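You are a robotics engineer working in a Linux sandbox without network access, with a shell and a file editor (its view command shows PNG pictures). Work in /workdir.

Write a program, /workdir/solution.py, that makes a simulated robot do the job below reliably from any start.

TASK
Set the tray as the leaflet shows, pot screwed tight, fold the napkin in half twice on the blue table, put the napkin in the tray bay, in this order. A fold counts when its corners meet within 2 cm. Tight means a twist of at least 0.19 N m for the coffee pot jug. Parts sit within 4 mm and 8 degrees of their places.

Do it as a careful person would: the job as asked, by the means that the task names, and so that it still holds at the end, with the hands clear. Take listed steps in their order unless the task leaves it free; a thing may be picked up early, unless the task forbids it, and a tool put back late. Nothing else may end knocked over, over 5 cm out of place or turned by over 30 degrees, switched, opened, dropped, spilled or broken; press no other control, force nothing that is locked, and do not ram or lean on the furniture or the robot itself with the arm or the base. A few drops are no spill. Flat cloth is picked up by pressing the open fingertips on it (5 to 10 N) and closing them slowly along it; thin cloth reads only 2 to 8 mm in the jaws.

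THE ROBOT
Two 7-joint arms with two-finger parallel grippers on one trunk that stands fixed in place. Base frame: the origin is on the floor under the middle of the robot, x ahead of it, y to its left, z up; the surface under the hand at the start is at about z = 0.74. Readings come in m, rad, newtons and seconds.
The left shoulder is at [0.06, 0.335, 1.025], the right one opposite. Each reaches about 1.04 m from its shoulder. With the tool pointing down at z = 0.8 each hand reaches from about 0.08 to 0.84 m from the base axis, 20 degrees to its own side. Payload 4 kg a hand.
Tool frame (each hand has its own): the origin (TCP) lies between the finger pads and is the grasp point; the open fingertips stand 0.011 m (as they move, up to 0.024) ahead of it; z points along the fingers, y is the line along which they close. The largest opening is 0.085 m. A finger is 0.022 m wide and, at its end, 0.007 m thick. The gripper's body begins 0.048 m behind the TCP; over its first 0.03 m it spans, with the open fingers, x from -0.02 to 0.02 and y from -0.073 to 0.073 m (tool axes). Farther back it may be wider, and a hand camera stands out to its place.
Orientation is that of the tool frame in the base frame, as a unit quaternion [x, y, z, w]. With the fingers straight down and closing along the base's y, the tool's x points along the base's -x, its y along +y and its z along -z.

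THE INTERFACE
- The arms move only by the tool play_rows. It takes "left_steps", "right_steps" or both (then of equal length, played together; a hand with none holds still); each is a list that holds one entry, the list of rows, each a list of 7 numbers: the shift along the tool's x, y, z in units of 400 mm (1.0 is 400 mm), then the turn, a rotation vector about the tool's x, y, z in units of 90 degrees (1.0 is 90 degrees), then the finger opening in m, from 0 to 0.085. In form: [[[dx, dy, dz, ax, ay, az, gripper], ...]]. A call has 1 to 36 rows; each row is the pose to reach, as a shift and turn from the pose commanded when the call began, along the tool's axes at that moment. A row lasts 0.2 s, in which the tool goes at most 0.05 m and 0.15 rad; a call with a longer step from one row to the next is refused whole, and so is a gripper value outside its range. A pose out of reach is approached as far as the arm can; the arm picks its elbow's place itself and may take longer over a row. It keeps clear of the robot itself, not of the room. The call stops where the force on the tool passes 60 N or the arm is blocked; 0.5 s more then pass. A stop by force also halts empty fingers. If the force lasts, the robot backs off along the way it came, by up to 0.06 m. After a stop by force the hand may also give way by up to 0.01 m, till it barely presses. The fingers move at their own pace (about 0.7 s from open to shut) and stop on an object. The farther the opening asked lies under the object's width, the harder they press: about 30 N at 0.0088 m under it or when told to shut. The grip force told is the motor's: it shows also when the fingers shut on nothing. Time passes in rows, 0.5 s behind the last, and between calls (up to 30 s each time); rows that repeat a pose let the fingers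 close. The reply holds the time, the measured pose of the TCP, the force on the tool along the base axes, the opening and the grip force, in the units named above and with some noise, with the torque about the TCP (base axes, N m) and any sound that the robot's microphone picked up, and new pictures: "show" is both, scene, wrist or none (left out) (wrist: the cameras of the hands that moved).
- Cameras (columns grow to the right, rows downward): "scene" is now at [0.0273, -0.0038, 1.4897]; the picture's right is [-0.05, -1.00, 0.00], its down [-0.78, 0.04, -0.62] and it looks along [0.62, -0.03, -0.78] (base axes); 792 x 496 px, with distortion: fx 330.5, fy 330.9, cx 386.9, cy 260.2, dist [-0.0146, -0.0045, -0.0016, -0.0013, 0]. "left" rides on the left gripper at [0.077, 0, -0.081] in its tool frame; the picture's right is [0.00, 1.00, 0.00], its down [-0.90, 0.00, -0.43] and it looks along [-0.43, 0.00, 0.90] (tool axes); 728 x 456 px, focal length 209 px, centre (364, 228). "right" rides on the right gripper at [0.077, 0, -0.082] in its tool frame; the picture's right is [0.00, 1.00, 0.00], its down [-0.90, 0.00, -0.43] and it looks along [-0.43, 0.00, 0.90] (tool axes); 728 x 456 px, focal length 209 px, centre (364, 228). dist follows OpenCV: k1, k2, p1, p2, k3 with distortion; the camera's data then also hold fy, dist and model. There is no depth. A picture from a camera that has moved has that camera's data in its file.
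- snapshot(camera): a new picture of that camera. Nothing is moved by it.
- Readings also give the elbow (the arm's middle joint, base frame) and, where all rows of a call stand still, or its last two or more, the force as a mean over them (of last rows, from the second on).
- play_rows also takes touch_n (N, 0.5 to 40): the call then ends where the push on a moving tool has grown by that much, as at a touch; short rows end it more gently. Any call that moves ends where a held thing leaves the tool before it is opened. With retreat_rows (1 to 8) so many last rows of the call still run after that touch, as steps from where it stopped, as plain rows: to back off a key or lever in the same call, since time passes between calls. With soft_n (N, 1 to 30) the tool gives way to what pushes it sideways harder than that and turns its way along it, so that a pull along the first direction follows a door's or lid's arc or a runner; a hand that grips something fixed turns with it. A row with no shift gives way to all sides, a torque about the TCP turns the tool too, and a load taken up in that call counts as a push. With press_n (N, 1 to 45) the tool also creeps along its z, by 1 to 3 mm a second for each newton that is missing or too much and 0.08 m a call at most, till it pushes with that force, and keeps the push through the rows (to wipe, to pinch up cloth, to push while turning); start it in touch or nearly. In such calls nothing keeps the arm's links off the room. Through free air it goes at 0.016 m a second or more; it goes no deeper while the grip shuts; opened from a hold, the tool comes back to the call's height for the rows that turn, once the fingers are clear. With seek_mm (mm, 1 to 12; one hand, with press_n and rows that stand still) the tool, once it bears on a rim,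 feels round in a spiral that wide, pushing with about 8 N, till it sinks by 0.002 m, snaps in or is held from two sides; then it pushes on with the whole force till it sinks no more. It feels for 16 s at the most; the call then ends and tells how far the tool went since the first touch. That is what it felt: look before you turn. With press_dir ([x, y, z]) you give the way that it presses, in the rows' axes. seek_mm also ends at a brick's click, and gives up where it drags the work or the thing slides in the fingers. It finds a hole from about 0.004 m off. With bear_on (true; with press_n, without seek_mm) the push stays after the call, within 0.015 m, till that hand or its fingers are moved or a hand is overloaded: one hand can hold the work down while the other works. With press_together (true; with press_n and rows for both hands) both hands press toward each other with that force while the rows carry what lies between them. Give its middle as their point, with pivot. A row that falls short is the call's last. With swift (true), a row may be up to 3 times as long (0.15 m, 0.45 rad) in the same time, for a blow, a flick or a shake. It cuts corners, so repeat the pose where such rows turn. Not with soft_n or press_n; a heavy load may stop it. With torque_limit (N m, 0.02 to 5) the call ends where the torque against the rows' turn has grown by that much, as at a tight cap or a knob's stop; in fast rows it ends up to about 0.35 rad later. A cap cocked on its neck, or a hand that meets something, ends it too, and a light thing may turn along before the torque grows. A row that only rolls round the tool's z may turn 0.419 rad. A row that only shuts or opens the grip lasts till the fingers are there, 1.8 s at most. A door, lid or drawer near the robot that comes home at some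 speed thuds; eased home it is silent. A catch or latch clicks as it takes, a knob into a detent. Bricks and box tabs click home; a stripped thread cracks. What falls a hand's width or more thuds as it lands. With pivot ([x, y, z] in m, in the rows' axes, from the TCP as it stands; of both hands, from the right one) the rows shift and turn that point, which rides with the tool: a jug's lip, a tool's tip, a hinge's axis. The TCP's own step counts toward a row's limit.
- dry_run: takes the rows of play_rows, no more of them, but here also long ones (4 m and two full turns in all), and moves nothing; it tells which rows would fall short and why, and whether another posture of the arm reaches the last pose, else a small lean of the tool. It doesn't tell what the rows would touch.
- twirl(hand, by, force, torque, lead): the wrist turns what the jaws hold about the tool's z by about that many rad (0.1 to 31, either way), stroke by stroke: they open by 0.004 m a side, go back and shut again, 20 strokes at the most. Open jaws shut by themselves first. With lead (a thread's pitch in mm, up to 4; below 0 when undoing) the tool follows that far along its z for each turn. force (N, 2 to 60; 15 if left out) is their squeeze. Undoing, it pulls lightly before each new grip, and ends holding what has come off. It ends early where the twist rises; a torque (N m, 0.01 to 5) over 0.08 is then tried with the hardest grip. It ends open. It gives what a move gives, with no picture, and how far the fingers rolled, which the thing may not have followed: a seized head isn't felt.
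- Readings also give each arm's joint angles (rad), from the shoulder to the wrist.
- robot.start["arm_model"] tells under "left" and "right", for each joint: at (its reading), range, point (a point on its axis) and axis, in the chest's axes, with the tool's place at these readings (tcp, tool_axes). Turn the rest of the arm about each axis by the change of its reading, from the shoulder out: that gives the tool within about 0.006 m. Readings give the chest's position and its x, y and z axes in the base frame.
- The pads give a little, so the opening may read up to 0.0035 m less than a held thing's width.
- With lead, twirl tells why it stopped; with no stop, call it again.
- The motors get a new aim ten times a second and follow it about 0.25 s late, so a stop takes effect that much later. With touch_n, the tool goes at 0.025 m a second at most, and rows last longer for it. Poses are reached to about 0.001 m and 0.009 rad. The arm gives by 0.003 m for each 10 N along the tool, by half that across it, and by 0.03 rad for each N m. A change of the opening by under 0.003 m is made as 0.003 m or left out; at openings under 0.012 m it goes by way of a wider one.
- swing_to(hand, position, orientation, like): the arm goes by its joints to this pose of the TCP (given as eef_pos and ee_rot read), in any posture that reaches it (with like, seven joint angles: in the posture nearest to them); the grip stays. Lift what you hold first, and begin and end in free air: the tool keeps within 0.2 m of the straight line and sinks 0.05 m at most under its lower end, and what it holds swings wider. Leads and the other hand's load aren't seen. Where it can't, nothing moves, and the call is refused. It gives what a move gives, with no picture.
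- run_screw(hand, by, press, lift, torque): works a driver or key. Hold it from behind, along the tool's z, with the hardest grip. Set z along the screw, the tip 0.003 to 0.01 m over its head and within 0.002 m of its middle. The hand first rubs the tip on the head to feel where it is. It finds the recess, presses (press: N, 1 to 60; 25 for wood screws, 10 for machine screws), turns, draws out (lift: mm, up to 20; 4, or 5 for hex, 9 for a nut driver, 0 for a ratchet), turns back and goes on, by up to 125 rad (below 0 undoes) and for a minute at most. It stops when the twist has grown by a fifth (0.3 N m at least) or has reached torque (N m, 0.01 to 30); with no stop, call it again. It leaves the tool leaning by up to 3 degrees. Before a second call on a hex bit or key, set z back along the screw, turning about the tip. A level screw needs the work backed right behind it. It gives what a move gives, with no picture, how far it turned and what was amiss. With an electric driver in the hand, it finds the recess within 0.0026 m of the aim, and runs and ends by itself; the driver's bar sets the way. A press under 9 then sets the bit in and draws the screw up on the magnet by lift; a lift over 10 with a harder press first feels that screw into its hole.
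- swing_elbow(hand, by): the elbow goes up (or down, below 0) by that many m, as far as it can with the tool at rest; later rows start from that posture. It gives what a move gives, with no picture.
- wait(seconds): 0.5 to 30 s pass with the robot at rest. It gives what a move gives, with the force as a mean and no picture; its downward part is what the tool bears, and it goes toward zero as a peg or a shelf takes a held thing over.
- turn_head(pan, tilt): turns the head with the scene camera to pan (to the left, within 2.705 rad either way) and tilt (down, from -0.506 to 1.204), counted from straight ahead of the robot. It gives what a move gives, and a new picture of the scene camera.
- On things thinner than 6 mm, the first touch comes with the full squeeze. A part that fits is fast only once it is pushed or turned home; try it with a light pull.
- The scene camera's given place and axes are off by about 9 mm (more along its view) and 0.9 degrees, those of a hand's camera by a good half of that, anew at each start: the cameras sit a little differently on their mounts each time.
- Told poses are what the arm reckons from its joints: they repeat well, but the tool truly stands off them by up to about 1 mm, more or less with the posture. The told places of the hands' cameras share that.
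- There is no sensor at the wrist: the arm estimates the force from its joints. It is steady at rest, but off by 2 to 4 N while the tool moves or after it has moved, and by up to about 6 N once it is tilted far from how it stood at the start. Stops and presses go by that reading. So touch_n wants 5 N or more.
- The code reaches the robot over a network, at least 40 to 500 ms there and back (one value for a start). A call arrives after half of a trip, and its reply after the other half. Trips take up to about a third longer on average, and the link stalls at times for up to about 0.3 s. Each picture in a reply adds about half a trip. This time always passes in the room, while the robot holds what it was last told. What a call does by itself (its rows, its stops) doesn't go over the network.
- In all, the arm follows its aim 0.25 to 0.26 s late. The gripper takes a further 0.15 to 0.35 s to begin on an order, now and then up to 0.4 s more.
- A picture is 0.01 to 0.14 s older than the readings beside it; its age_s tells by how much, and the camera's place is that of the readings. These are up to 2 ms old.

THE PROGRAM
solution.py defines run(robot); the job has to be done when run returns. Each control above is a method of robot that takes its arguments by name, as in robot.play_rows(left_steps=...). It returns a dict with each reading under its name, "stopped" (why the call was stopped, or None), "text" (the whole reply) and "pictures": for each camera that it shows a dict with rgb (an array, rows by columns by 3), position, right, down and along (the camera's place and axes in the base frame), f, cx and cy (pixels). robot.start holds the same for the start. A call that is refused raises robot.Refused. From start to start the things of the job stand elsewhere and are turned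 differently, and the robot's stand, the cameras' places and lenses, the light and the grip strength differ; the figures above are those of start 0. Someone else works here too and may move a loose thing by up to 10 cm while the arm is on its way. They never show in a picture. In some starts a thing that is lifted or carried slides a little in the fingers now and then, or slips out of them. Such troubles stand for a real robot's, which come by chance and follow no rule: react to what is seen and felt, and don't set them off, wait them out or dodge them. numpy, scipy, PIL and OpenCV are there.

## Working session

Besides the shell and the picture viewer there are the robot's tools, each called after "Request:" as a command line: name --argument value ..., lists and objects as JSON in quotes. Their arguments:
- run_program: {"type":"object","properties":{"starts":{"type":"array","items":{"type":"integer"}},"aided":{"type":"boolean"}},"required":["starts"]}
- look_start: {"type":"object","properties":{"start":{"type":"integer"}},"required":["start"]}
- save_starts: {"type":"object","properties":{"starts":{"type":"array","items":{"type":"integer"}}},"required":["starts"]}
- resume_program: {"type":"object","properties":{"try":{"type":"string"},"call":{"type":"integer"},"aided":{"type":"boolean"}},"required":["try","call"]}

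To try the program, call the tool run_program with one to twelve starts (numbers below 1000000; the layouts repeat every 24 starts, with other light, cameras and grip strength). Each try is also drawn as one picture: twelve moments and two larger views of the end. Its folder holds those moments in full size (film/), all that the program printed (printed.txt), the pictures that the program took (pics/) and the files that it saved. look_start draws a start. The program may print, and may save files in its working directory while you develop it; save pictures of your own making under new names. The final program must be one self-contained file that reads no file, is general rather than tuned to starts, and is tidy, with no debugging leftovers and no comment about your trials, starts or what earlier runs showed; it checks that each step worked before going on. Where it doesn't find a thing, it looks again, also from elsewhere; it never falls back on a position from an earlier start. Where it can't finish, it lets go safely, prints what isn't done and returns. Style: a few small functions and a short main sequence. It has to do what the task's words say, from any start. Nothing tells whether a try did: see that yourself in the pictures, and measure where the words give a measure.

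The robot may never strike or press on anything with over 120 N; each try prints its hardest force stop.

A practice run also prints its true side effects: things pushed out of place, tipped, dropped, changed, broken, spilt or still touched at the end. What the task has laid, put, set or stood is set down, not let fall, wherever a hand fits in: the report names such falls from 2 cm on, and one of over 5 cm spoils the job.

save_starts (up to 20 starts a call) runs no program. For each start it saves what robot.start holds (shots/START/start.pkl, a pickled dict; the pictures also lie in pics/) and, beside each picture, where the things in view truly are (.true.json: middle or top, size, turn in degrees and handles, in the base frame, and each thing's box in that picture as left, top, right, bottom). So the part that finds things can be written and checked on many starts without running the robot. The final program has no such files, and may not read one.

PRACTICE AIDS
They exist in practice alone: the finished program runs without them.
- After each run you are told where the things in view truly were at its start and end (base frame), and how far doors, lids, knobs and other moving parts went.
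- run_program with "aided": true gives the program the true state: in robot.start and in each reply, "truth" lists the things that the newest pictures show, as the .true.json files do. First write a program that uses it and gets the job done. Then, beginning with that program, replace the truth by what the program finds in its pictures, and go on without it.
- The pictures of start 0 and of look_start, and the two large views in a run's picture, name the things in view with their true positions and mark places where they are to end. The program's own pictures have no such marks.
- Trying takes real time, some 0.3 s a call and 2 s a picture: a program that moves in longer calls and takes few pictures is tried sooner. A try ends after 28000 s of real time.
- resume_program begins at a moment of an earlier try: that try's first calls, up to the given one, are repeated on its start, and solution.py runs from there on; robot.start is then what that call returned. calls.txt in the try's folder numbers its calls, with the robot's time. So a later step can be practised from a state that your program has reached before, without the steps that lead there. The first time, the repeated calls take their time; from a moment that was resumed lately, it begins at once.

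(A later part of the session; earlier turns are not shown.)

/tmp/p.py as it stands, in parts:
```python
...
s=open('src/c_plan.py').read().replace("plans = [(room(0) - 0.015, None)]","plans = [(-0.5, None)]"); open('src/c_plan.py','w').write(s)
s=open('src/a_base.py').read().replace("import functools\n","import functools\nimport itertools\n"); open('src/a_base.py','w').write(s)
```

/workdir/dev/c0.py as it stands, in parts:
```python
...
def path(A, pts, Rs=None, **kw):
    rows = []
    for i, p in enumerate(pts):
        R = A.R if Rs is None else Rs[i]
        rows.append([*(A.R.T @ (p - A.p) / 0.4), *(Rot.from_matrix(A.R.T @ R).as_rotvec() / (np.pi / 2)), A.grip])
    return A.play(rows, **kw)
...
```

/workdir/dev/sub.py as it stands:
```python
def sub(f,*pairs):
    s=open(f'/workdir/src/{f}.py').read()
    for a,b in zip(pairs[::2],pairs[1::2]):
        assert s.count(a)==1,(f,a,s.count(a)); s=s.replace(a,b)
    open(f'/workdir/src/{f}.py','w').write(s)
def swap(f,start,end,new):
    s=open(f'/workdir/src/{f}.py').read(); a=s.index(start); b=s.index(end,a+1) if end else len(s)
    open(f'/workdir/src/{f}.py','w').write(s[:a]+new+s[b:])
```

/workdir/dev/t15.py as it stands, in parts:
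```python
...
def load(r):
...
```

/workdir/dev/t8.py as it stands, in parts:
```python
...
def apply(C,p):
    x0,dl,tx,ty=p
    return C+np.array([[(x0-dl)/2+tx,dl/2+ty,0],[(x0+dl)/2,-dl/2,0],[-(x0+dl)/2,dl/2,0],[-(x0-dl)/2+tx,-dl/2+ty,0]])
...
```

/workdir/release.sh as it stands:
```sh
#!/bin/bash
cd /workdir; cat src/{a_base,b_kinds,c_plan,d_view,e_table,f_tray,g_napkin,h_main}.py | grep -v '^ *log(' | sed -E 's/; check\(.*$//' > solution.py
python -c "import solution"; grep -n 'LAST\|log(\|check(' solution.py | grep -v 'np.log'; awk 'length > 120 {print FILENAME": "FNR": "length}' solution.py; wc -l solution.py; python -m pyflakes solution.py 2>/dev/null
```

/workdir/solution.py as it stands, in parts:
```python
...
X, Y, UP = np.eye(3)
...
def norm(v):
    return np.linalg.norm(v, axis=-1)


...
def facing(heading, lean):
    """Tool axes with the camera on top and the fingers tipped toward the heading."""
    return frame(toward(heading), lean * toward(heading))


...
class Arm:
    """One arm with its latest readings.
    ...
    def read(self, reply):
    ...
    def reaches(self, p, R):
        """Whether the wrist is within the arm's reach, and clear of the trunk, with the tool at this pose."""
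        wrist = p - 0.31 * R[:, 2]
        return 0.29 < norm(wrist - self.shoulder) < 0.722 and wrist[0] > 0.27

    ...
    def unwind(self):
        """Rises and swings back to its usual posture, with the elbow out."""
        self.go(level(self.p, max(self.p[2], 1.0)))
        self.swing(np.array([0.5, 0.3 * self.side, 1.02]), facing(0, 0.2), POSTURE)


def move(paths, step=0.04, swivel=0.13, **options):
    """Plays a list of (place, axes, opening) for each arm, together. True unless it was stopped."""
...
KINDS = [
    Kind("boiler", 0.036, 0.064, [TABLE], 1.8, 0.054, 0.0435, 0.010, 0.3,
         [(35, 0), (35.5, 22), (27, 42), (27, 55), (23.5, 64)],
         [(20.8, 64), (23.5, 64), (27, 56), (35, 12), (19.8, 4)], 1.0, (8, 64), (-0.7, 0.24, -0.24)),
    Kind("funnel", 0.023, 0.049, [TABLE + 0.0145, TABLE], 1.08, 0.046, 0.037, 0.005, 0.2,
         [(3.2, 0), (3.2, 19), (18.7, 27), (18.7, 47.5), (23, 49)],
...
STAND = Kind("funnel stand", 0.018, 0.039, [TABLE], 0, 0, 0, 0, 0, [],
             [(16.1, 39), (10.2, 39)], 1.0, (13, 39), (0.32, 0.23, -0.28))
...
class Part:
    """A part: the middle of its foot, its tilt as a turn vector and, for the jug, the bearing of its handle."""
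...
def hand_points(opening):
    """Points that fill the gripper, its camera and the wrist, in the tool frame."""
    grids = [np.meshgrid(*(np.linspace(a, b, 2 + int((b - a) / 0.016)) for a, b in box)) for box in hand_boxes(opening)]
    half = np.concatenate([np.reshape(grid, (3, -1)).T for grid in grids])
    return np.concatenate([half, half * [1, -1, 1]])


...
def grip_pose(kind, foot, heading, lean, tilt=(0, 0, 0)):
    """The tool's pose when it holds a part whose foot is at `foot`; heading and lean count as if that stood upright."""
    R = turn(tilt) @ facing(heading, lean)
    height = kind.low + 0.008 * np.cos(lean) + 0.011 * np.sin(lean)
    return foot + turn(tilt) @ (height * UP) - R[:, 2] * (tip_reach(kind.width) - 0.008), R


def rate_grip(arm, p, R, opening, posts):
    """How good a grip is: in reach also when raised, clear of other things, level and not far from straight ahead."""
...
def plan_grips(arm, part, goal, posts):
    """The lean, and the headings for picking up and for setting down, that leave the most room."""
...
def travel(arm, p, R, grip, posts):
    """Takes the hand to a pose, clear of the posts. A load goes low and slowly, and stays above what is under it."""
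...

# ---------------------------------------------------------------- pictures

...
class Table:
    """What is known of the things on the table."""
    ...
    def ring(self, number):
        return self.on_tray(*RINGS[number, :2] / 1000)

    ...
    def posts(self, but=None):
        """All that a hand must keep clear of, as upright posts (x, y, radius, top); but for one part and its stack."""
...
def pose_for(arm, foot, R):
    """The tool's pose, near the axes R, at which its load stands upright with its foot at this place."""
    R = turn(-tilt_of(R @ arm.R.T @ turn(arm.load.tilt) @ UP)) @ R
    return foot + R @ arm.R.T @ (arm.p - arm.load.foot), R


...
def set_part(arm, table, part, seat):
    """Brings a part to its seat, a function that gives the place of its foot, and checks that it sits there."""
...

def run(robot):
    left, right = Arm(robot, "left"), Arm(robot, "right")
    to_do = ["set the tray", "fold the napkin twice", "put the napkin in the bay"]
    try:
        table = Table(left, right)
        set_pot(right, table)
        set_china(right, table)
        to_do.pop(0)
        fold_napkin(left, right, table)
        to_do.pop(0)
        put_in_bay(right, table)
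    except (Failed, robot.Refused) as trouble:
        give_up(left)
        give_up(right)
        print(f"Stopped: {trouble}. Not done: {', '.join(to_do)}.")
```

View /workdir/runs/085_start2104/film.png

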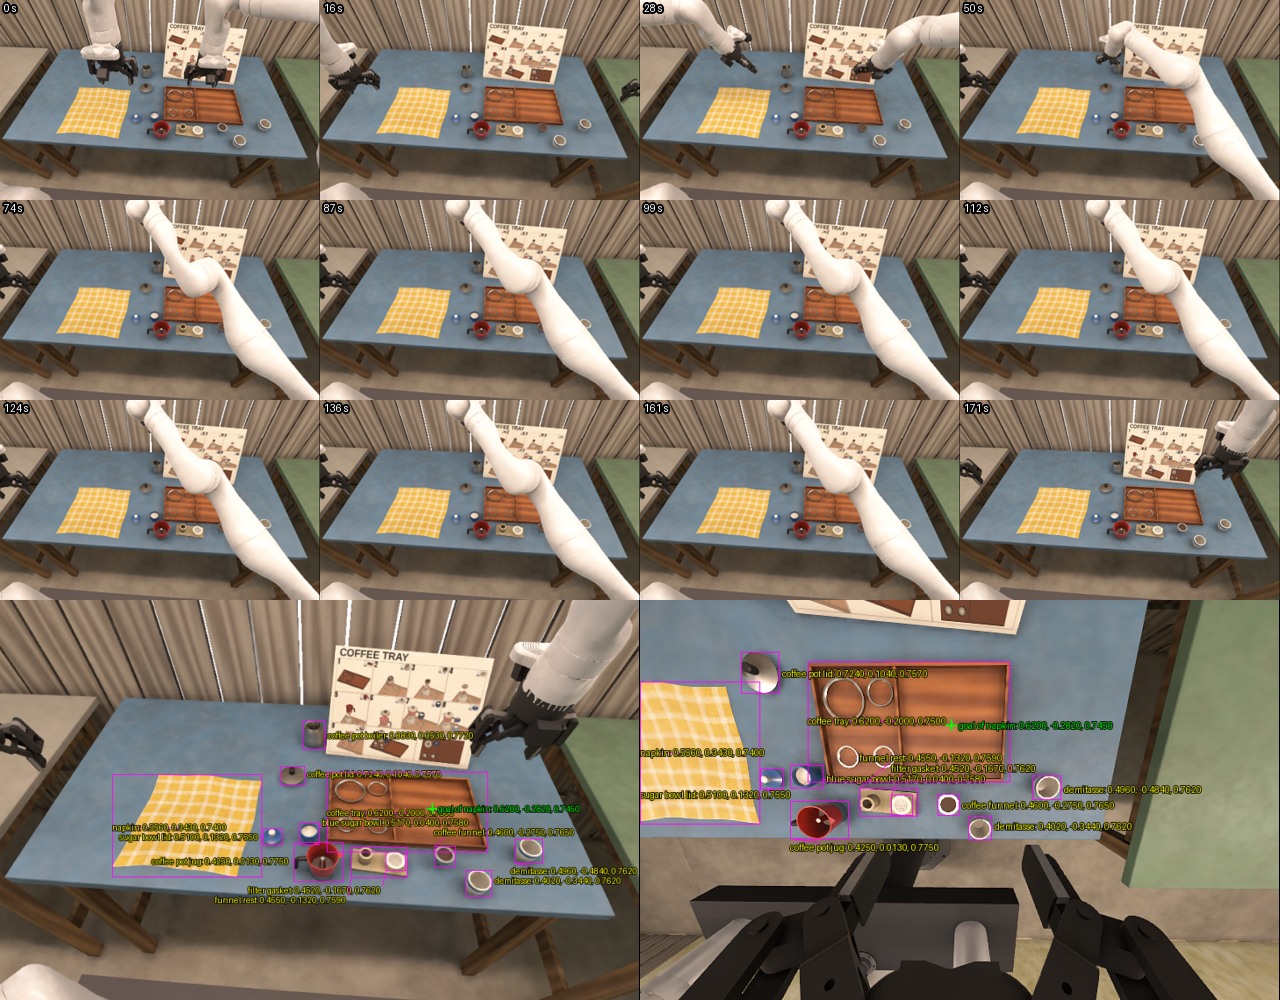

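```bash
cd /workdir; nproc; cat src/c_plan.py; grep -n "def reaches" -A22 src/a_base.py; grep -n "def unwind" -A12 src/a_base.py; for d in runs/085* runs/084*; do stat -c '%y %n' $d/solution.py $d/calls.txt | cut -c12-19,36-; done | head -20; for k in 021 027; do cat runs/085_start2104/pics/${k}_right.json | tr -d ' \n' | cut -c1-330; echo; done; ls runs/085_start2104/pics
```

```text
2
# ---------------------------------------------------------------- planning

def hand_boxes(opening):
    """Boxes (least and most x, y, z in the tool frame) that fill one half of the gripper, its camera and the wrist."""
    pad, tip = opening * 500, tip_reach(opening) * 1000
    return np.array([(-11, 11, pad, pad + 7, tip - 6, tip), (-11, 11, pad, pad + 13, tip - 37, tip - 6),
                     (-17, 17, pad, pad + 32, -48, tip - 37), (-20, 20, 0, pad / 3 + 61, -78, -48),
                     (-55, 92, 0, 25, -110, -78), (-38, 38, 0, 60, -110, -78),
                     (-45, 85, 0, 45, -180, -150)]).reshape(-1, 3, 2) / 1000


@functools.lru_cache
def hand_points(opening):
    """Points that fill the gripper, its camera and the wrist, in the tool frame."""
    grids = [np.meshgrid(*(np.linspace(a, b, 2 + int((b - a) / 0.016)) for a, b in box)) for box in hand_boxes(opening)]
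    half = np.concatenate([np.reshape(grid, (3, -1)).T for grid in grids])
    return np.concatenate([half, half * [1, -1, 1]])


def clearances(points, posts):
    """The least gap between each point and upright posts (x, y, radius, top), up to 0.012."""
    across = distance.cdist(points[:, :2], posts[:, :2]) - posts[:, 2]
    return np.maximum(across, points[:, None, 2] - posts[:, 3]).min(1, initial=0.012)


def grip_pose(kind, foot, heading, lean, tilt=(0, 0, 0)):
    """The tool's pose when it holds a part whose foot is at `foot`; heading and lean count as if that stood upright."""
    R = turn(tilt) @ facing(heading, lean)
    height = kind.low + 0.008 * np.cos(lean) + 0.011 * np.sin(lean)
    return foot + turn(tilt) @ (height * UP) - R[:, 2] * (tip_reach(kind.width) - 0.008), R


def rate_grip(arm, p, R, opening, posts):
    """How good a grip is: in reach also when raised, clear of other things, level and not far from straight ahead."""
    points, aside = p + hand_points(min(OPEN, opening)) @ R.T, abs(wrap(bearing(R[:, 0]) - bearing(p - arm.shoulder)))
    if not (arm.reaches(p, R) and arm.reaches(p + 0.05 * UP, R)) or points[:, 2].min() < TABLE:
        return -1.0
    awkward = 0.002 * aside + 0.02 * (abs(bearing(R[:, 0])) > 1.93) + 0.1 * abs(R[2, 1])
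    return clearances(points, posts).min() - awkward


def clear_of_handle(heading, handle):
    """Whether jaws that close across the heading miss the jug's handle and spout."""
    return handle is None or abs(wrap(handle - heading, np.pi)) < 0.9


def plan_grips(arm, part, goal, posts):
    """The lean, and the headings for picking up and for setting down, that leave the most room."""
    plans, kind = [], part.kind
    for lean in np.arange(max(kind.lean, norm(part.tilt) - 0.6), 1.35, 0.1):
        pick = max((rate_grip(arm, *grip_pose(kind, part.foot, h, lean, part.tilt), kind.width + 0.02, posts), h)
                   for h in HEADINGS if clear_of_handle(h, part.handle))
        put = max((rate_grip(arm, *grip_pose(kind, goal, h, lean), kind.width + 0.012, posts), h) for h in HEADINGS)
        plans.append((pick[0] + put[0] + min(pick[0], put[0]) - 0.015 * lean, lean, pick[1], put[1]))
    if not plans or max(plans)[0] < -0.5:
        raise Failed(f"the {kind.name} lies so that it cannot be gripped")
    return max(plans)[1:]


def plan_push(arm, table, part):
    """The first and last pose of a push that brings a fallen part more into the open; None if there is none."""
    def room(shift):
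        return min((norm(posts[:, :2] - (middle + shift)[:2]) - posts[:, 2]).min(), part.kind.radius + 0.03)

    def rating(way, length):
        end = middle + length * way
        if end[0] < table.edge + 0.05 or abs(end[1] - table.tray[1]) > 0.3:
            return -1.0
        squeeze = min(clearances(body + shift, posts).min() for shift in line(0 * way, length * way, 6))
        return room(length * way) + 3 * min(squeeze - min(clearances(body, posts).min(), 0), 0) - 0.05 * length

    posts, body = table.posts(part), part.foot + circle_strokes(part.kind.side, 12)[:, 0] @ turn(-part.tilt)
    middle = part.foot + turn(part.tilt) @ heart(part.kind)
    plans = [(-0.5, None)]
    for way in toward(HEADINGS):
        mark, length = max((rating(way, length), length) for length in (0.03, 0.05, 0.07, 0.09))
        if mark < room(0) + 0.004:
            continue
        behind = level(middle - way * (((middle - body) @ way).max() + 0.022), max(body[:, 2].min(), TABLE))
        for rise, side, lean in itertools.product((0.011, 0.022), range(4), (0, 0.35)):
            R = facing(bearing(way) + side * np.pi / 2, lean)
            poses = [(behind + rise * UP + gone * way - tip_reach(0) * R[:, 2], R) for gone in (0, 0.04, length + 0.01)]
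            ease = min(rate_grip(arm, *pose, 0, posts) for pose in poses)
            plans.append((mark + ease - 0.7 * rise - (ease < -0.003), poses[::2]))
    return max(plans, key=lambda plan: plan[0])[1]


def lowest_clear(points, posts, gap):
    """How far points must be raised to pass the table and the posts by `gap`."""
    posts = posts[norm(posts[:, :2] - points[:, :2].mean(0)) < 0.25]
    over = distance.cdist(points[:, :2], posts[:, :2]) < posts[:, 2] + 0.011
    return (np.where(over, posts[:, 3], TABLE).max(1, initial=TABLE) - points[:, 2]).max() + gap


def travel(arm, p, R, grip, posts):
    """Takes the hand to a pose, clear of the posts. A load goes low and slowly, and stays above what is under it."""
    if arm.wrist_flipped and not arm.load:
        arm.unwind()
    body, gap, step = hand_points(max(arm.width, grip)), 0.035, 0.04
    if arm.load:
        rim = arm.load.kind.radius * toward(np.arange(12) * np.pi / 6)
        rims = arm.load.foot + np.r_[rim, rim + arm.load.kind.height * UP] @ turn(-arm.load.tilt)
        body, gap, step = np.r_[body, (rims - arm.p) @ arm.R], 0.012, 0.025
    spin, across = turn_between(arm.R, R), toward(bearing(p - arm.p) + np.pi / 2)
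    shares = np.linspace(0, 1, 3 + int(max(norm(p - arm.p) / (0.7 * step), norm(spin) / 0.12)))
    axes, ways = [turn(spin * share) @ arm.R for share in shares], []
    for bow in (0, 0.05, -0.05, 0.1, -0.1, 0.16, -0.16):
        for wave in (0, 0.04, -0.04):
            aside = bow * np.sin(np.pi * shares) + wave * np.sin(2 * np.pi * shares)
            track = arm.p + np.outer(shares, p - arm.p) + np.outer(aside, across)
            track[:, 0] = np.maximum(track[:, 0], min(arm.p[0], p[0], 0.55))
            need = np.array([lowest_clear(level(q) + body @ S.T, posts, gap) for q, S in zip(track, axes)])
            keep = [0, -1] if arm.load else slice(None)
            need[keep] = np.maximum(need[keep], track[keep, 2])
            need = ndimage.maximum_filter1d(need, 3)
            track[:, 2] = (need - 1.5 * norm(track[:, None, :2] - track[:, :2])).max(1)
            cost = track[:, 2].mean() + 0.2 * norm(np.diff(track, axis=0)).sum()
            ways.append((cost + sum(not arm.reaches(q, S) for q, S in zip(track, axes)), track))
    poses = [(q, S, grip) for q, S in zip(min(ways, key=lambda way: way[0])[1], axes)]
    return move({arm: poses if arm.load else poses + [(p, R, grip)]}, step=step)


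130:    def reaches(self, p, R):
131-        """Whether the wrist is within the arm's reach, and clear of the trunk, with the tool at this pose."""
132-        wrist = p - 0.31 * R[:, 2]
133-        return 0.29 < norm(wrist - self.shoulder) < 0.722 and wrist[0] > 0.27
134-
135-    def go(self, p=None, R=None, grip=None, **options):
136-        pose = (self.p if p is None else p, self.R if R is None else R, self.grip if grip is None else grip)
137-        return move({self: [pose]}, **options)
138-
139-    def swing(self, p, R, like):
140-        """Goes by the joints to a pose in free air, in the posture nearest to `like`."""
141-        for _ in range(4):
142-            try:
143-                return self.read(self.robot.swing_to(hand=self.name, position=p.tolist(), like=like,
144-                                                     orientation=Rotation.from_matrix(R).as_quat().tolist()))
145-            except self.robot.Refused:
146-                self.go(self.p + 0.02 * UP, turn(0.3 * self.side * UP) @ self.R)
147-        raise Failed(f"the {self.name} arm finds no way to its next pose")
148-
149-    def unwind(self):
150-        """Rises and swings back to its usual posture, with the elbow out."""
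151-        self.go(level(self.p, max(self.p[2], 1.0)))
152-        self.swing(np.array([0.5, 0.3 * self.side, 1.02]), facing(0, 0.2), POSTURE)
149:    def unwind(self):
150-        """Rises and swings back to its usual posture, with the elbow out."""
151-        self.go(level(self.p, max(self.p[2], 1.0)))
152-        self.swing(np.array([0.5, 0.3 * self.side, 1.02]), facing(0, 0.2), POSTURE)
153-
154-
155-def move(paths, step=0.04, swivel=0.13, **options):
156-    """Plays a list of (place, axes, opening) for each arm, together. True unless it was stopped."""
157-    arms, poses = list(paths), [[(arm.p, arm.R, arm.grip) for arm in paths]]
158-    for goals in zip(*paths.values()):
159-        legs = [(p, q - p, R, turn_between(R, S), grip) for (p, R, _), (q, S, grip) in zip(poses[-1], goals)]
160-        count = 1 + int(max(max(norm(shift) / step, norm(spin) / swivel) for _, shift, _, spin, _ in legs))
161-        for share in np.arange(1, count + 1) / count:
06:38:01 runs/085_start2099/solution.py
00:00:00 runs/085_start2099/calls.txt
06:38:01 runs/085_start2100/solution.py
00:00:00 runs/085_start2100/calls.txt
06:38:58 runs/085_start2102/solution.py
00:00:00 runs/085_start2102/calls.txt
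06:37:59 runs/085_start2103/solution.py
00:00:00 runs/085_start2103/calls.txt
06:38:00 runs/085_start2104/solution.py
00:00:00 runs/085_start2104/calls.txt
06:39:01 runs/085_start2105/solution.py
00:00:00 runs/085_start2105/calls.txt
06:38:00 runs/085_start2108/solution.py
00:00:00 runs/085_start2108/calls.txt
06:38:01 runs/085_start2110/solution.py
00:00:00 runs/085_start2110/calls.txt
06:03:34 runs/084_start2089/solution.py
00:00:00 runs/084_start2089/calls.txt
06:04:53 runs/084_start2090/solution.py
00:00:00 runs/084_start2090/calls.txt


000_left.json
000_left.png
000_right.json
000_right.png
000_scene.json
000_scene.png
005_left.json
005_left.png
006_right.json
006_right.png
008_left.json
008_left.png
009_right.json
009_right.png
012_left.json
012_left.png
013_right.json
013_right.png
015_left.json
015_left.png
016_right.json
016_right.png
019_left.json
019_left.png
020_right.json
020_right.png
022_left.json
022_left.png
023_right.json
023_right.png
026_right.json
026_right.png
028_right.json
028_right.png
031_right.json
031_right.png
033_right.json
033_right.png
cat: runs/085_start2104/pics/021_right.json: No such file or directory
cat: runs/085_start2104/pics/027_right.json: No such file or directory
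```

```bash
cd /workdir; grep -n "def posts" -A22 src/e_table.py; grep -n "def search" -A32 src/e_table.py; sed -n 155,185p src/a_base.py; grep -n "def __init__" -A16 src/a_base.py | sed -n 1,50p; cat src/x_log.py | head -30; cat build.sh
```

```text
184:    def posts(self, but=None):
185-        """All that a hand must keep clear of, as upright posts (x, y, radius, top); but for one part and its stack."""
186-        walls = strokes_along([(112, 27), (112, 192), (-112, 192), (-112, 27), (112, 27), (112, -192), (-112, -192),
187-                               (-112, 27)], 8)[:, 0] / 1000
188-        posts = self.fixed + [(*self.on_tray(x, y)[:2], 0.012, TABLE + 0.02) for x, y in walls]
189-        for part in self.parts:
190-            if but is None or norm((part.foot - but.foot)[:2]) > 0.01:
191-                top = part.foot[2] + part.kind.height
192-                posts.append((*part.foot[:2], part.kind.radius, top))
193-                if part.handle is not None:
194-                    posts += [(*(part.foot + r * toward(part.handle))[:2], 0.009, top) for r in (-0.038, 0.045, 0.058)]
195-        return np.array(posts)
196-
197-
133:    def search(self, arm, part):
134-        """Looks for the part, standing or fallen, around its last known place."""
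135-        kind, spot, views = part.kind, part.foot, []
136-        others = [other for other in [*self.parts, self.stand] if other is not part]
137-        others = np.array([(*other.foot[:2], other.kind.radius, other.foot[2] + other.kind.height) for other in others])
138-        for wide in (0.1, 0.2):
139-            views += look_around(arm, spot, self.posts(), wide)
140-            standing = sorted(sightings(views, kind, spot, (wide + 0.04,) * 2, [*kind.stands, TRAY_FLOOR, spot[2]]),
141-                              key=lambda sighting: -sighting[0])
142-            poses, found = resting_poses(views, kind, spot, wide, [TABLE, TRAY_FLOOR, TABLE, TRAY_FLOOR, spot[2]]), []
143-            poses = np.r_[[[*(foot + heart(kind)), 0, 0, 0] for _, foot in standing[:4]],
144-                          poses[clearances(poses[:, :3], others) > -0.003]]
145-            while len(poses) and len(found) < 22:
146-                pose, mark = fit_pose(views, kind, poses[0])
147-                in_or_on_other = clearances(np.array([pose[:3], level(pose)]), others) < -0.003
148-                found.append((mark - 0.7 * norm((pose[:3] - spot)[:2]) - 0.12 * in_or_on_other.sum(), pose))
149-                poses = poses[norm(poses[:, :3] - poses[0, :3]) + 0.02 * norm(poses[:, 3:] - poses[0, 3:]) > 0.016]
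150-            mark, pose = max(found, key=lambda seen: seen[0])
151-            log('  search', kind.name, mark, pose)
152-            if mark > 0.4 - wide:
153-                part.tilt, part.handle = pose[3:] * (norm(pose[3:]) > 0.1), None
154-                part.foot = pose[:3] - turn(part.tilt) @ heart(kind)
155-                if kind.name == "jug":
156-                    fit_handle(views, part)
157-                return
158-        raise Failed(f"the {kind.name} is not to be seen")
159-
160-    def find_held(self, arm, part):
161-        """Sees how the part lies in the fingers, and where the tray is. False if it is not there."""
162-        kind, views, axes = part.kind, [View(arm)], turn(bearing(arm.R[:, 0]) * UP)
163-        top, tipped = kind.height * UP, turn(part.tilt)
164-        strokes = (circle_strokes(kind.circles) - top) @ tipped.T @ axes
165-        upright, _, _ = fit(views, strokes, part.foot + tipped @ top - 0.006 * UP, axes, (0.008, 0.002, 0.013, 0, 0, 0),
def move(paths, step=0.04, swivel=0.13, **options):
    """Plays a list of (place, axes, opening) for each arm, together. True unless it was stopped."""
    arms, poses = list(paths), [[(arm.p, arm.R, arm.grip) for arm in paths]]
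    for goals in zip(*paths.values()):
        legs = [(p, q - p, R, turn_between(R, S), grip) for (p, R, _), (q, S, grip) in zip(poses[-1], goals)]
        count = 1 + int(max(max(norm(shift) / step, norm(spin) / swivel) for _, shift, _, spin, _ in legs))
        for share in np.arange(1, count + 1) / count:
            poses.append([(p + shift * share, turn(spin * share) @ R, grip) for p, shift, R, spin, grip in legs])
    for first in range(1, len(poses), 36):
        batch = poses[first:first + 36]
        rows = {arm.name + "_steps": [[arm.row(*pose[i]) for pose in batch]] for i, arm in enumerate(arms)}
        reply = arms[0].robot.play_rows(**rows, **options)
        for arm, pose in zip(arms, batch[-1]):
            arm.read(reply)
            arm.grip = pose[2]
        short = max(norm(arm.p - pose[0]) for arm, pose in zip(arms, batch[-1])) > 0.008
        if reply["stopped"] or (short and "press_n" not in options):
            return False
    return True


105:    def __init__(self, robot, name):
106-        self.robot, self.name = robot, name
107-        self.side = 1 if name == "left" else -1
108-        self.shoulder = np.array([0.06, 0.335 * self.side, 1.025])
109-        self.shift, self.twist = np.zeros((2, 3))
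110-        self.grip, self.load = OPEN, None
111-        self.read(robot.start)
112-
113-    def read(self, reply):
114-        p, R = np.array(reply[self.name + "_eef_pos"]), Rotation.from_quat(reply[self.name + "_ee_rot"]).as_matrix()
115-        if self.load:
116-            self.load.follow(self.p, p, R @ self.R.T)
117-        self.p, self.R, self.width = p, R, reply[self.name + "_gripper_width"]
118-        self.force, self.torque = np.array([reply[self.name + "_wrist_force"], reply[self.name + "_torque"]])
119-        self.holds = reply[self.name + "_grip_force"] > 2
120-        self.wrist_flipped = reply[self.name + "_joint angles"][5] < 0.1
121-
import json
TRUE = dict(zip([k.name for k in KINDS], ['coffee pot boiler', 'coffee funnel', 'filter gasket', 'coffee pot jug', 'coffee pot lid', 'blue sugar bowl', 'sugar bowl lid', 'demitasse']))
REC, LAST = [], {'truth': []}
def fmt(x):
    if isinstance(x, np.ndarray): return '[' + ' '.join(f'{v:.4g}' for v in (np.round(x * 1e3, 1) if abs(x).max() < 0.03 else np.round(x, 3)).ravel()) + ']'
    return f'{round(x, 4):.4g}' if isinstance(x, float) else str(x)
def log(*a): open('log.txt', 'a').write(f"{LAST['r']['time']:.0f} " + ' '.join(map(fmt, a)) + '\n')
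_move, _read, _view = move, Arm.read, View.__init__
def move(paths, **kw):
    ok = _move(paths, **kw)
    if not ok and ('touch_n' not in kw or not LAST['r']['stopped']): log('NOT OK', *[x for a, p in paths.items() for x in (a.name, a.p - p[-1][0], np.round(LAST['r'][a.name + '_joint angles'], 2))], LAST['r']['stopped'])
    return ok
def read(s, r): LAST['r'] = r; return _read(s, r)
class Spy:
    def __init__(s, robot): s.robot = robot
    def __getattr__(s, n): return getattr(s.robot, n)
    def snapshot(s, camera):
        r = LAST['snap'] = s.robot.snapshot(camera=camera); LAST['truth'] = r.get('truth', []); return r
def view(s, arm):
    _view(s, arm); import sys
    REC.append(dict(tag=sys._getframe(1).f_code.co_name, t=LAST['r']['time'], cam=arm.name, position=list(map(float, s.told_eye)), p=arm.p.tolist(), R=arm.R.tolist(), w=arm.width, truth=LAST['truth'], cal=[arm.shift.tolist(), arm.twist.tolist()]))
    json.dump(REC, open('rec.json', 'w'))
Arm.read, View.__init__ = read, view
def tfoot(t):
    p = level(t['centre'], t['centre'][2] - t['size'][2] / 2)
    return p - 0.010 * toward(np.radians(t['yaw'])) if 'jug' in t['name'] else p
def compare(name):
    f = getattr(Table, name)
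    def g(s, arm, part, *a):
        r = f(s, arm, part, *a); c = [t for t in LAST['truth'] if t['name'] == TRUE[part.kind.name]]
#!/bin/bash
cd /workdir; cat src/{a_base,b_kinds,c_plan,d_view,e_table,f_tray,g_napkin,h_main,x_log,$1}.py > solution.py; python -c "import solution"
```

View /workdir/runs/085_start2104/pics/031_right.png

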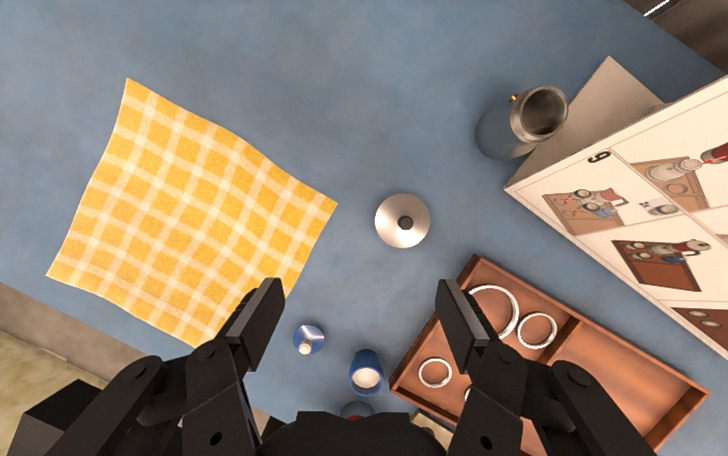

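```bash
cd /workdir; grep -n "fixed" -B3 -A4 src/e_table.py | sed -n 1,45p; grep -n "class Part" -A12 src/*.py | cut -d- -f3-; grep -n "^HEADINGS" src/*.py
```

```text
68-        self.napkin = napkin_corners(views[::2], np.array([0.65, 0.28, 0]), 0.002)
69-        behind = (cells[..., 0] > self.tray[0] + 0.135) & (abs(cells[..., 1] - self.tray[1]) < 0.25)
70-        tall = ndimage.binary_opening(~bare & behind, np.ones((25, 25)))
71:        self.fixed = [(x, y, 0.01, 1.0) for x, y, _ in cells[::7, ::7][tall[::7, ::7]]]
72-        funnel, gasket = self.parts[1:3]
73-        stand = funnel.foot if funnel.foot[2] > TABLE + 0.01 else max(
74-            sightings(views[1::2], STAND, gasket.foot, (0.09, 0.09), STAND.stands),
75-            key=lambda seen: seen[0] - 10 * abs(norm((seen[1] - gasket.foot)[:2]) - 0.07))[1]
76-        self.stand = Part(STAND, level(stand, TABLE))
77:        self.fixed += [(*stand[:2], STAND.radius, TABLE + STAND.height), (*gasket.foot[:2], 0.015, gasket.foot[2])]
78-        return self.napkin is not None
79-
80-    def find_tray(self, views, wood):
81-        """Fits the tray, either way round, to the wood-coloured cells. True if it suits the views."""
--
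185-        """All that a hand must keep clear of, as upright posts (x, y, radius, top); but for one part and its stack."""
186-        walls = strokes_along([(112, 27), (112, 192), (-112, 192), (-112, 27), (112, 27), (112, -192), (-112, -192),
187-                               (-112, 27)], 8)[:, 0] / 1000
188:        posts = self.fixed + [(*self.on_tray(x, y)[:2], 0.012, TABLE + 0.02) for x, y in walls]
189-        for part in self.parts:
190-            if but is None or norm((part.foot - but.foot)[:2]) > 0.01:
191-                top = part.foot[2] + part.kind.height
192-                posts.append((*part.foot[:2], part.kind.radius, top))
src/b_kinds.py:53:class Part:
    """A part: the middle of its foot, its tilt as a turn vector and, for the jug, the bearing of its handle."""

    def __init__(self, kind, foot):
        self.kind, self.foot, self.tilt, self.handle = kind, foot, np.zeros(3), None

    def follow(self, before, after, spin):
        """Moves along with a hand that has gone from one place to another and turned."""
        self.foot, self.tilt = after + spin @ (self.foot - before), tilt_of(spin @ turn(self.tilt) @ UP)
        if self.handle is not None:
            self.handle = bearing(spin @ toward(self.handle))


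src/b_kinds.py:41:HEADINGS = np.radians(np.arange(-180, 180, 10))
```

```bash
cd /workdir; cat > dev/replay2104.py <<'E'
import sys,json,glob,pickle,numpy as np
from PIL import Image
from scipy.spatial.transform import Rotation as Ro
sys.path.insert(0,'/workdir')
import solution as S
np.set_printoptions(precision=3,suppress=True,linewidth=150)
class Done(Exception): pass
class Fake:
    class Refused(Exception): pass
    def __init__(s):
        s.f=[f for f in sorted(glob.glob('runs/085_start2104/pics/*.json')) if '000_' not in f]
        s.p={'left':np.array([.5,.2,1.03]),'right':np.array([.54,-.31,1.])}; s.R={k:Ro.from_quat([0,1,0,0]) for k in s.p}; s.start=s.rep()
    def rep(s):
        r={'stopped':None}
        for k in s.p: r.update({k+'_eef_pos':s.p[k],k+'_ee_rot':s.R[k].as_quat(),k+'_gripper_width':.085,k+'_wrist_force':[0]*3,k+'_torque':[0]*3,k+'_grip_force':0,k+'_joint angles':[1]*7})
        return r
    def swing_to(s,hand,position,orientation,like): s.p[hand]=np.array(position); s.R[hand]=Ro.from_quat(orientation); return s.rep()
    def play_rows(s,**kw):
        for k in s.p:
            if k+'_steps' in kw:
                r=np.array(kw[k+'_steps'][0][-1]); s.p[k]=s.p[k]+s.R[k].apply(r[:3]*.4); s.R[k]=s.R[k]*Ro.from_rotvec(r[3:6]*np.pi/2)
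        return s.rep()
    def snapshot(s,camera):
        f=s.f.pop(0); j=json.load(open(f)); j['rgb']=np.array(Image.open(f[:-5]+'.png').convert('RGB')); return {'pictures':{camera:j}}
r=Fake(); L,R=S.Arm(r,'left'),S.Arm(r,'right'); t=S.Table(L,R)
b=t.parts[0]; print('boiler',b.foot); F=np.array(t.fixed); F=F[F[:,3]==1.0]; print('leaflet posts',F.min(0),F.max(0),len(F))
for x in np.arange(.75,1.1,.03):
    m=abs(F[:,0]-x)<.015
    if m.any(): print(round(x,2),F[m,1].min().round(3),F[m,1].max().round(3))
pickle.dump(dict(fixed=t.fixed,posts=t.posts(b),goal=t.ring(0)),open('dev/t2104.pkl','wb'))
b.foot=np.array([.883,.053,.74])
lean,h,ph=S.plan_grips(R,b,t.ring(0),t.posts(b)); p,A=S.grip_pose(b.kind,b.foot,h,lean); print(lean,h,ph,p,A[:,2],S.rate_grip(R,p,A,b.kind.width+.02,t.posts(b)))
R.p,R.R=np.array([.5,-.3,1.02]),S.facing(0,.2)
def mv(paths,**kw):
    for q,B,_ in paths[R]: print(q,R.reaches(q,B),round(S.norm(q-.31*B[:,2]-R.shoulder),3))
S.move=mv; S.travel(R,p+.05*S.UP,A,.07,t.posts())
E
timeout 100 python dev/replay2104.py
```

```text
boiler [0.837 0.113 0.74 ]
leaflet posts [ 0.805 -0.443  0.01   1.   ] [ 1.099 -0.002  0.01   1.   ] 208
0.81 -0.359 -0.275
0.84 -0.359 -0.212
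0.87 -0.359 -0.212
0.9 -0.359 -0.002
0.93 -0.359 -0.002
0.96 -0.38 -0.002
0.99 -0.443 -0.023
1.02 -0.443 -0.023
1.05 -0.443 -0.17
1.08 -0.443 -0.212
0.9000000000000001 -0.17453292519943295 0.3490658503988659 [0.874 0.055 0.805] [ 0.771 -0.136 -0.622] -0.00013511035969489054
[ 0.5  -0.3   1.02] True 0.483
[ 0.518 -0.283  1.02 ] True 0.49
[ 0.536 -0.266  1.012] True 0.492
[ 0.553 -0.249  1.004] True 0.495
[ 0.571 -0.232  0.996] True 0.5
[ 0.589 -0.216  0.988] True 0.505
[ 0.607 -0.199  0.981] True 0.511
[ 0.625 -0.182  0.973] True 0.518
[ 0.642 -0.165  0.965] True 0.527
[ 0.66  -0.148  0.957] True 0.536
[ 0.678 -0.131  0.949] True 0.546
[ 0.696 -0.114  0.941] True 0.557
[ 0.714 -0.097  0.933] True 0.569
[ 0.731 -0.08   0.925] True 0.582
[ 0.749 -0.064  0.918] True 0.597
[ 0.767 -0.047  0.91 ] True 0.612
[ 0.785 -0.03   0.902] True 0.627
[ 0.802 -0.013  0.931] True 0.651
[0.82  0.004 0.968] True 0.676
[0.838 0.021 1.005] True 0.703
[0.856 0.038 1.042] False 0.731
[0.874 0.055 1.042] False 0.749
[0.874 0.055 0.855] True 0.719
```

```bash
cd /workdir; cp -r src src_085; python - <<'E'
import sys; sys.path.insert(0,'dev')
from sub import sub
sub('c_plan','''def travel(arm, p, R, grip, posts):
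    """Takes the hand to a pose, clear of the posts. A load goes low and slowly, and stays above what is under it."""
    if arm.wrist_flipped and not arm.load:
        arm.unwind()
    body, gap, step = hand_points(max(arm.width, grip)), 0.035, 0.04
''','''def plan_way(arm, p, R, grip, posts, step):
    """The poses that lead to this one, clear of the posts. A load goes low, and stays above what is under it."""
    body, gap = hand_points(max(arm.width, grip)), 0.035
''','''        body, gap, step = np.r_[body, (rims - arm.p) @ arm.R], 0.012, 0.025
''','''        body, gap = np.r_[body, (rims - arm.p) @ arm.R], 0.012
''','''    poses = [(q, S, grip) for q, S in zip(min(ways, key=lambda way: way[0])[1], axes)]
    return move({arm: poses if arm.load else poses + [(p, R, grip)]}, step=step)
''','''    return [(q, S, grip) for q, S in zip(min(ways, key=lambda way: way[0])[1], axes)]


def travel(arm, p, R, grip, posts):
    """Takes the hand to a pose, slowly with a load. It passes close beside what is too tall to reach over."""
    if arm.wrist_flipped and not arm.load:
        arm.unwind()
    step = 0.025 if arm.load else 0.04
    poses = plan_way(arm, p, R, grip, posts, step)
    if not all(arm.reaches(q, S) for q, S, _ in poses):
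        closer = plan_way(arm, p, R, grip, posts - np.outer(posts[:, 3] >= 1, [0, 0, 0.013, 0]), step)
        poses = closer if all(arm.reaches(q, S) for q, S, _ in closer) else poses
    return move({arm: poses if arm.load else poses + [(p, R, grip)]}, step=step)
''')
E
./release.sh; cp solution.py release_086.py
cat >> dev/replay2104.py <<'E'
print('exit'); R.p,R.R=p+.006*S.UP,A; R.width=R.grip=b.kind.width; R.load=b; b.foot=b.foot+.006*S.UP
S.travel(R,*S.pose_for(R,t.ring(0)+.018*S.UP,S.facing(ph,lean)),R.grip,t.posts(b))
E
timeout 100 python dev/replay2104.py | tail -n +13
```

```text
1340 solution.py
0.9000000000000001 -0.17453292519943295 0.3490658503988659 [0.874 0.055 0.805] [ 0.771 -0.136 -0.622] -0.00013511035969489054
[ 0.5  -0.3   1.02] True 0.483
[ 0.518 -0.283  1.02 ] True 0.49
[ 0.536 -0.266  1.012] True 0.492
[ 0.553 -0.249  1.004] True 0.495
[ 0.571 -0.232  0.996] True 0.5
[ 0.589 -0.216  0.988] True 0.505
[ 0.607 -0.199  0.981] True 0.511
[ 0.625 -0.182  0.973] True 0.518
[ 0.642 -0.165  0.965] True 0.527
[ 0.66  -0.148  0.957] True 0.536
[ 0.678 -0.131  0.949] True 0.546
[ 0.696 -0.114  0.941] True 0.557
[ 0.714 -0.097  0.933] True 0.569
[ 0.731 -0.08   0.925] True 0.582
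[ 0.749 -0.064  0.918] True 0.597
[ 0.767 -0.047  0.91 ] True 0.612
[ 0.785 -0.03   0.902] True 0.627
[ 0.802 -0.013  0.894] True 0.644
[0.82  0.004 0.886] True 0.662
[0.838 0.021 0.878] True 0.68
[0.856 0.038 0.87 ] True 0.699
[0.874 0.055 0.862] True 0.719
[0.874 0.055 0.855] True 0.719
exit
[0.874 0.055 0.817] True 0.719
[0.86  0.047 0.817] True 0.697
[0.846 0.039 0.817] True 0.675
[0.831 0.031 0.817] True 0.653
[0.817 0.023 0.817] True 0.632
[0.803 0.015 0.817] True 0.611
[0.789 0.007 0.837] True 0.59
[ 0.775 -0.001  0.837] True 0.569
[ 0.761 -0.009  0.837] True 0.549
[ 0.747 -0.017  0.837] True 0.529
[ 0.733 -0.025  0.837] True 0.51
[ 0.719 -0.033  0.837] True 0.491
[ 0.705 -0.041  0.837] True 0.472
[ 0.691 -0.049  0.837] True 0.454
[ 0.677 -0.057  0.837] True 0.436
[ 0.663 -0.065  0.837] True 0.419
```

```bash
cd /workdir; python - <<'E'
src=open('dev/replay2104.py').read().split("b=t.parts[0]")[0]
exec(src)
def lit(v): return np.array(v).tolist()
st={k:lit(v) for k,v in vars(t).items() if k not in('parts','stand')}
print(list(st))
parts=[(S.KINDS.index(p.kind) if not hasattr(p.kind,'_fields') else [k.name for k in S.KINDS].index(p.kind.name),lit(p.foot),None if p.handle is None else float(p.handle)) for p in t.parts]
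stub=f'''

def run(robot):
    arm = Arm(robot, "right"); arm.shift, arm.twist = np.array({lit(R.shift)}), np.array({lit(R.twist)})
    t = Table.__new__(Table)
    for k, v in {st!r}.items():
        setattr(t, k, [tuple(x) for x in v] if k == "fixed" else np.array(v) if isinstance(v, list) else v)
    t.parts = []
    for i, foot, handle in {parts!r}:
        t.parts.append(Part(KINDS[i], np.array(foot))); t.parts[-1].handle = handle
    t.stand = Part(STAND, np.array({lit(t.stand.foot)}))
    boiler, funnel = t.parts[:2]
    boiler.foot = np.array([0.883, 0.053, 0.74])
    try:
        set_part(arm, t, boiler, lambda: t.ring(0)); print("boiler set")
        set_part(arm, t, funnel, lambda: boiler.foot + 0.018 * UP); print("funnel set")
    except Failed as e:
        print("Stopped", e)
'''
open('solution.py','w').write(open('release_086.py').read()+stub)
E
python -c "import solution"
```

```text
['heading', 'tray', 'edge', 'napkin', 'fixed']
```

Request:
resume_program --try "085_start2104" --call 27 --aided false

```text
start 2104: the program ran to its end; ended at 218 s after 63 calls; force stops 0; side effects: none; picture: runs/086_start2104/film.png
truly, at the start (base frame, m): coffee pot boiler middle [0.838, 0.112, 0.772], turned 174.0 degrees; coffee funnel middle [0.46, -0.275, 0.765], turned -165.0 degrees; filter gasket middle [0.452, -0.167, 0.762], turned -95.0 degrees; coffee pot lid middle [0.724, 0.104, 0.757], turned -95.0 degrees; demitasse middle [0.402, -0.344, 0.762], turned 92.0 degrees; demitasse middle [0.496, -0.484, 0.762], turned -60.0 degrees; blue sugar bowl middle [0.517, 0.04, 0.758], turned -97.0 degrees; sugar bowl lid middle [0.51, 0.132, 0.755], turned -77.0 degrees; coffee pot jug middle [0.425, 0.013, 0.775], turned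 97.0 degrees; napkin middle [0.556, 0.343, 0.74], its own corners [[0.402, 0.503, 0.741], [0.397, 0.2, 0.741], [0.701, 0.19, 0.741], [0.706, 0.492, 0.742]], 100% lying open; blue table top [0.715, 0.05, 0.74], turned -90.0 degrees; tray bay top [0.62, -0.282, 0.745], turned -90.0 degrees; funnel rest middle [0.455, -0.132, 0.759], turned -95.0 degrees; coffee tray middle [0.62, -0.2, 0.75], turned -90.0 degrees; coffee tray leaflet middle [0.901, -0.206, 0.873], turned -95.0 degrees
truly, at the end (base frame, m): coffee pot boiler middle [0.672, -0.063, 0.778], turned -168.0 degrees; coffee funnel middle [0.673, -0.062, 0.787], turned -6.0 degrees; filter gasket middle [0.452, -0.167, 0.762], turned -95.0 degrees; coffee pot lid middle [0.724, 0.104, 0.757], turned -95.0 degrees; demitasse middle [0.402, -0.344, 0.762], turned 92.0 degrees; demitasse middle [0.496, -0.484, 0.762], turned -60.0 degrees; blue sugar bowl middle [0.517, 0.04, 0.758], turned -97.0 degrees; sugar bowl lid middle [0.51, 0.132, 0.755], turned -77.0 degrees; coffee pot jug middle [0.425, 0.013, 0.775], turned 97.0 degrees; napkin middle [0.556, 0.343, 0.74], its own corners [[0.402, 0.503, 0.741], [0.397, 0.2, 0.741], [0.701, 0.19, 0.741], [0.706, 0.492, 0.742]], 100% lying open; blue table top [0.715, 0.05, 0.74], turned -90.0 degrees; tray bay top [0.62, -0.282, 0.745], turned -90.0 degrees; coffee tray middle [0.62, -0.2, 0.75], turned -90.0 degrees; funnel rest middle [0.455, -0.132, 0.759], turned -95.0 degrees; coffee tray leaflet middle [0.904, -0.232, 0.873], turned -94.0 degrees
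boiler set
funnel set
```

```bash
cd /workdir; cp release_086.py solution.py; ls -d runs/086*; cat runs/086*/calls.txt | tail -n +27
```

```text
runs/086_start2104
27 58.7 s snapshot
28 62.8 s play_rows
29 62.9 s snapshot
30 64.4 s play_rows
31 65.5 s play_rows
32 66.9 s play_rows
33 69.7 s play_rows
34 69.9 s snapshot
35 72.9 s play_rows
36 73.0 s snapshot
37 75.4 s play_rows
38 75.5 s snapshot
39 98.6 s play_rows
40 98.7 s snapshot
41 100.1 s play_rows
42 101.5 s play_rows
43 103.1 s play_rows
44 105.9 s play_rows
45 106.0 s snapshot
46 109.1 s play_rows
47 109.2 s snapshot
48 111.6 s play_rows
49 111.7 s snapshot
50 134.9 s play_rows
51 135.0 s snapshot
52 136.7 s play_rows
53 138.3 s play_rows
54 139.8 s play_rows
55 140.6 s play_rows
56 145.0 s play_rows
57 145.2 s snapshot
58 146.4 s play_rows
59 147.8 s play_rows
60 149.8 s play_rows
61 151.4 s play_rows
62 151.5 s snapshot
63 154.2 s play_rows
64 161.2 s swing_to
65 164.3 s play_rows
66 164.4 s snapshot
67 165.7 s play_rows
68 167.2 s play_rows
69 169.1 s play_rows
70 169.9 s play_rows
71 173.4 s play_rows
72 175.2 s play_rows
73 177.5 s play_rows
74 177.7 s snapshot
75 180.7 s play_rows
76 180.8 s snapshot
77 183.4 s play_rows
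78 183.5 s snapshot
79 200.8 s play_rows
80 201.8 s play_rows
81 203.3 s play_rows
82 205.4 s play_rows
83 206.2 s play_rows
84 210.9 s play_rows
85 211.1 s snapshot
86 212.2 s play_rows
87 214.8 s play_rows
88 216.4 s play_rows
89 218.2 s play_rows
90 218.4 s snapshot
```

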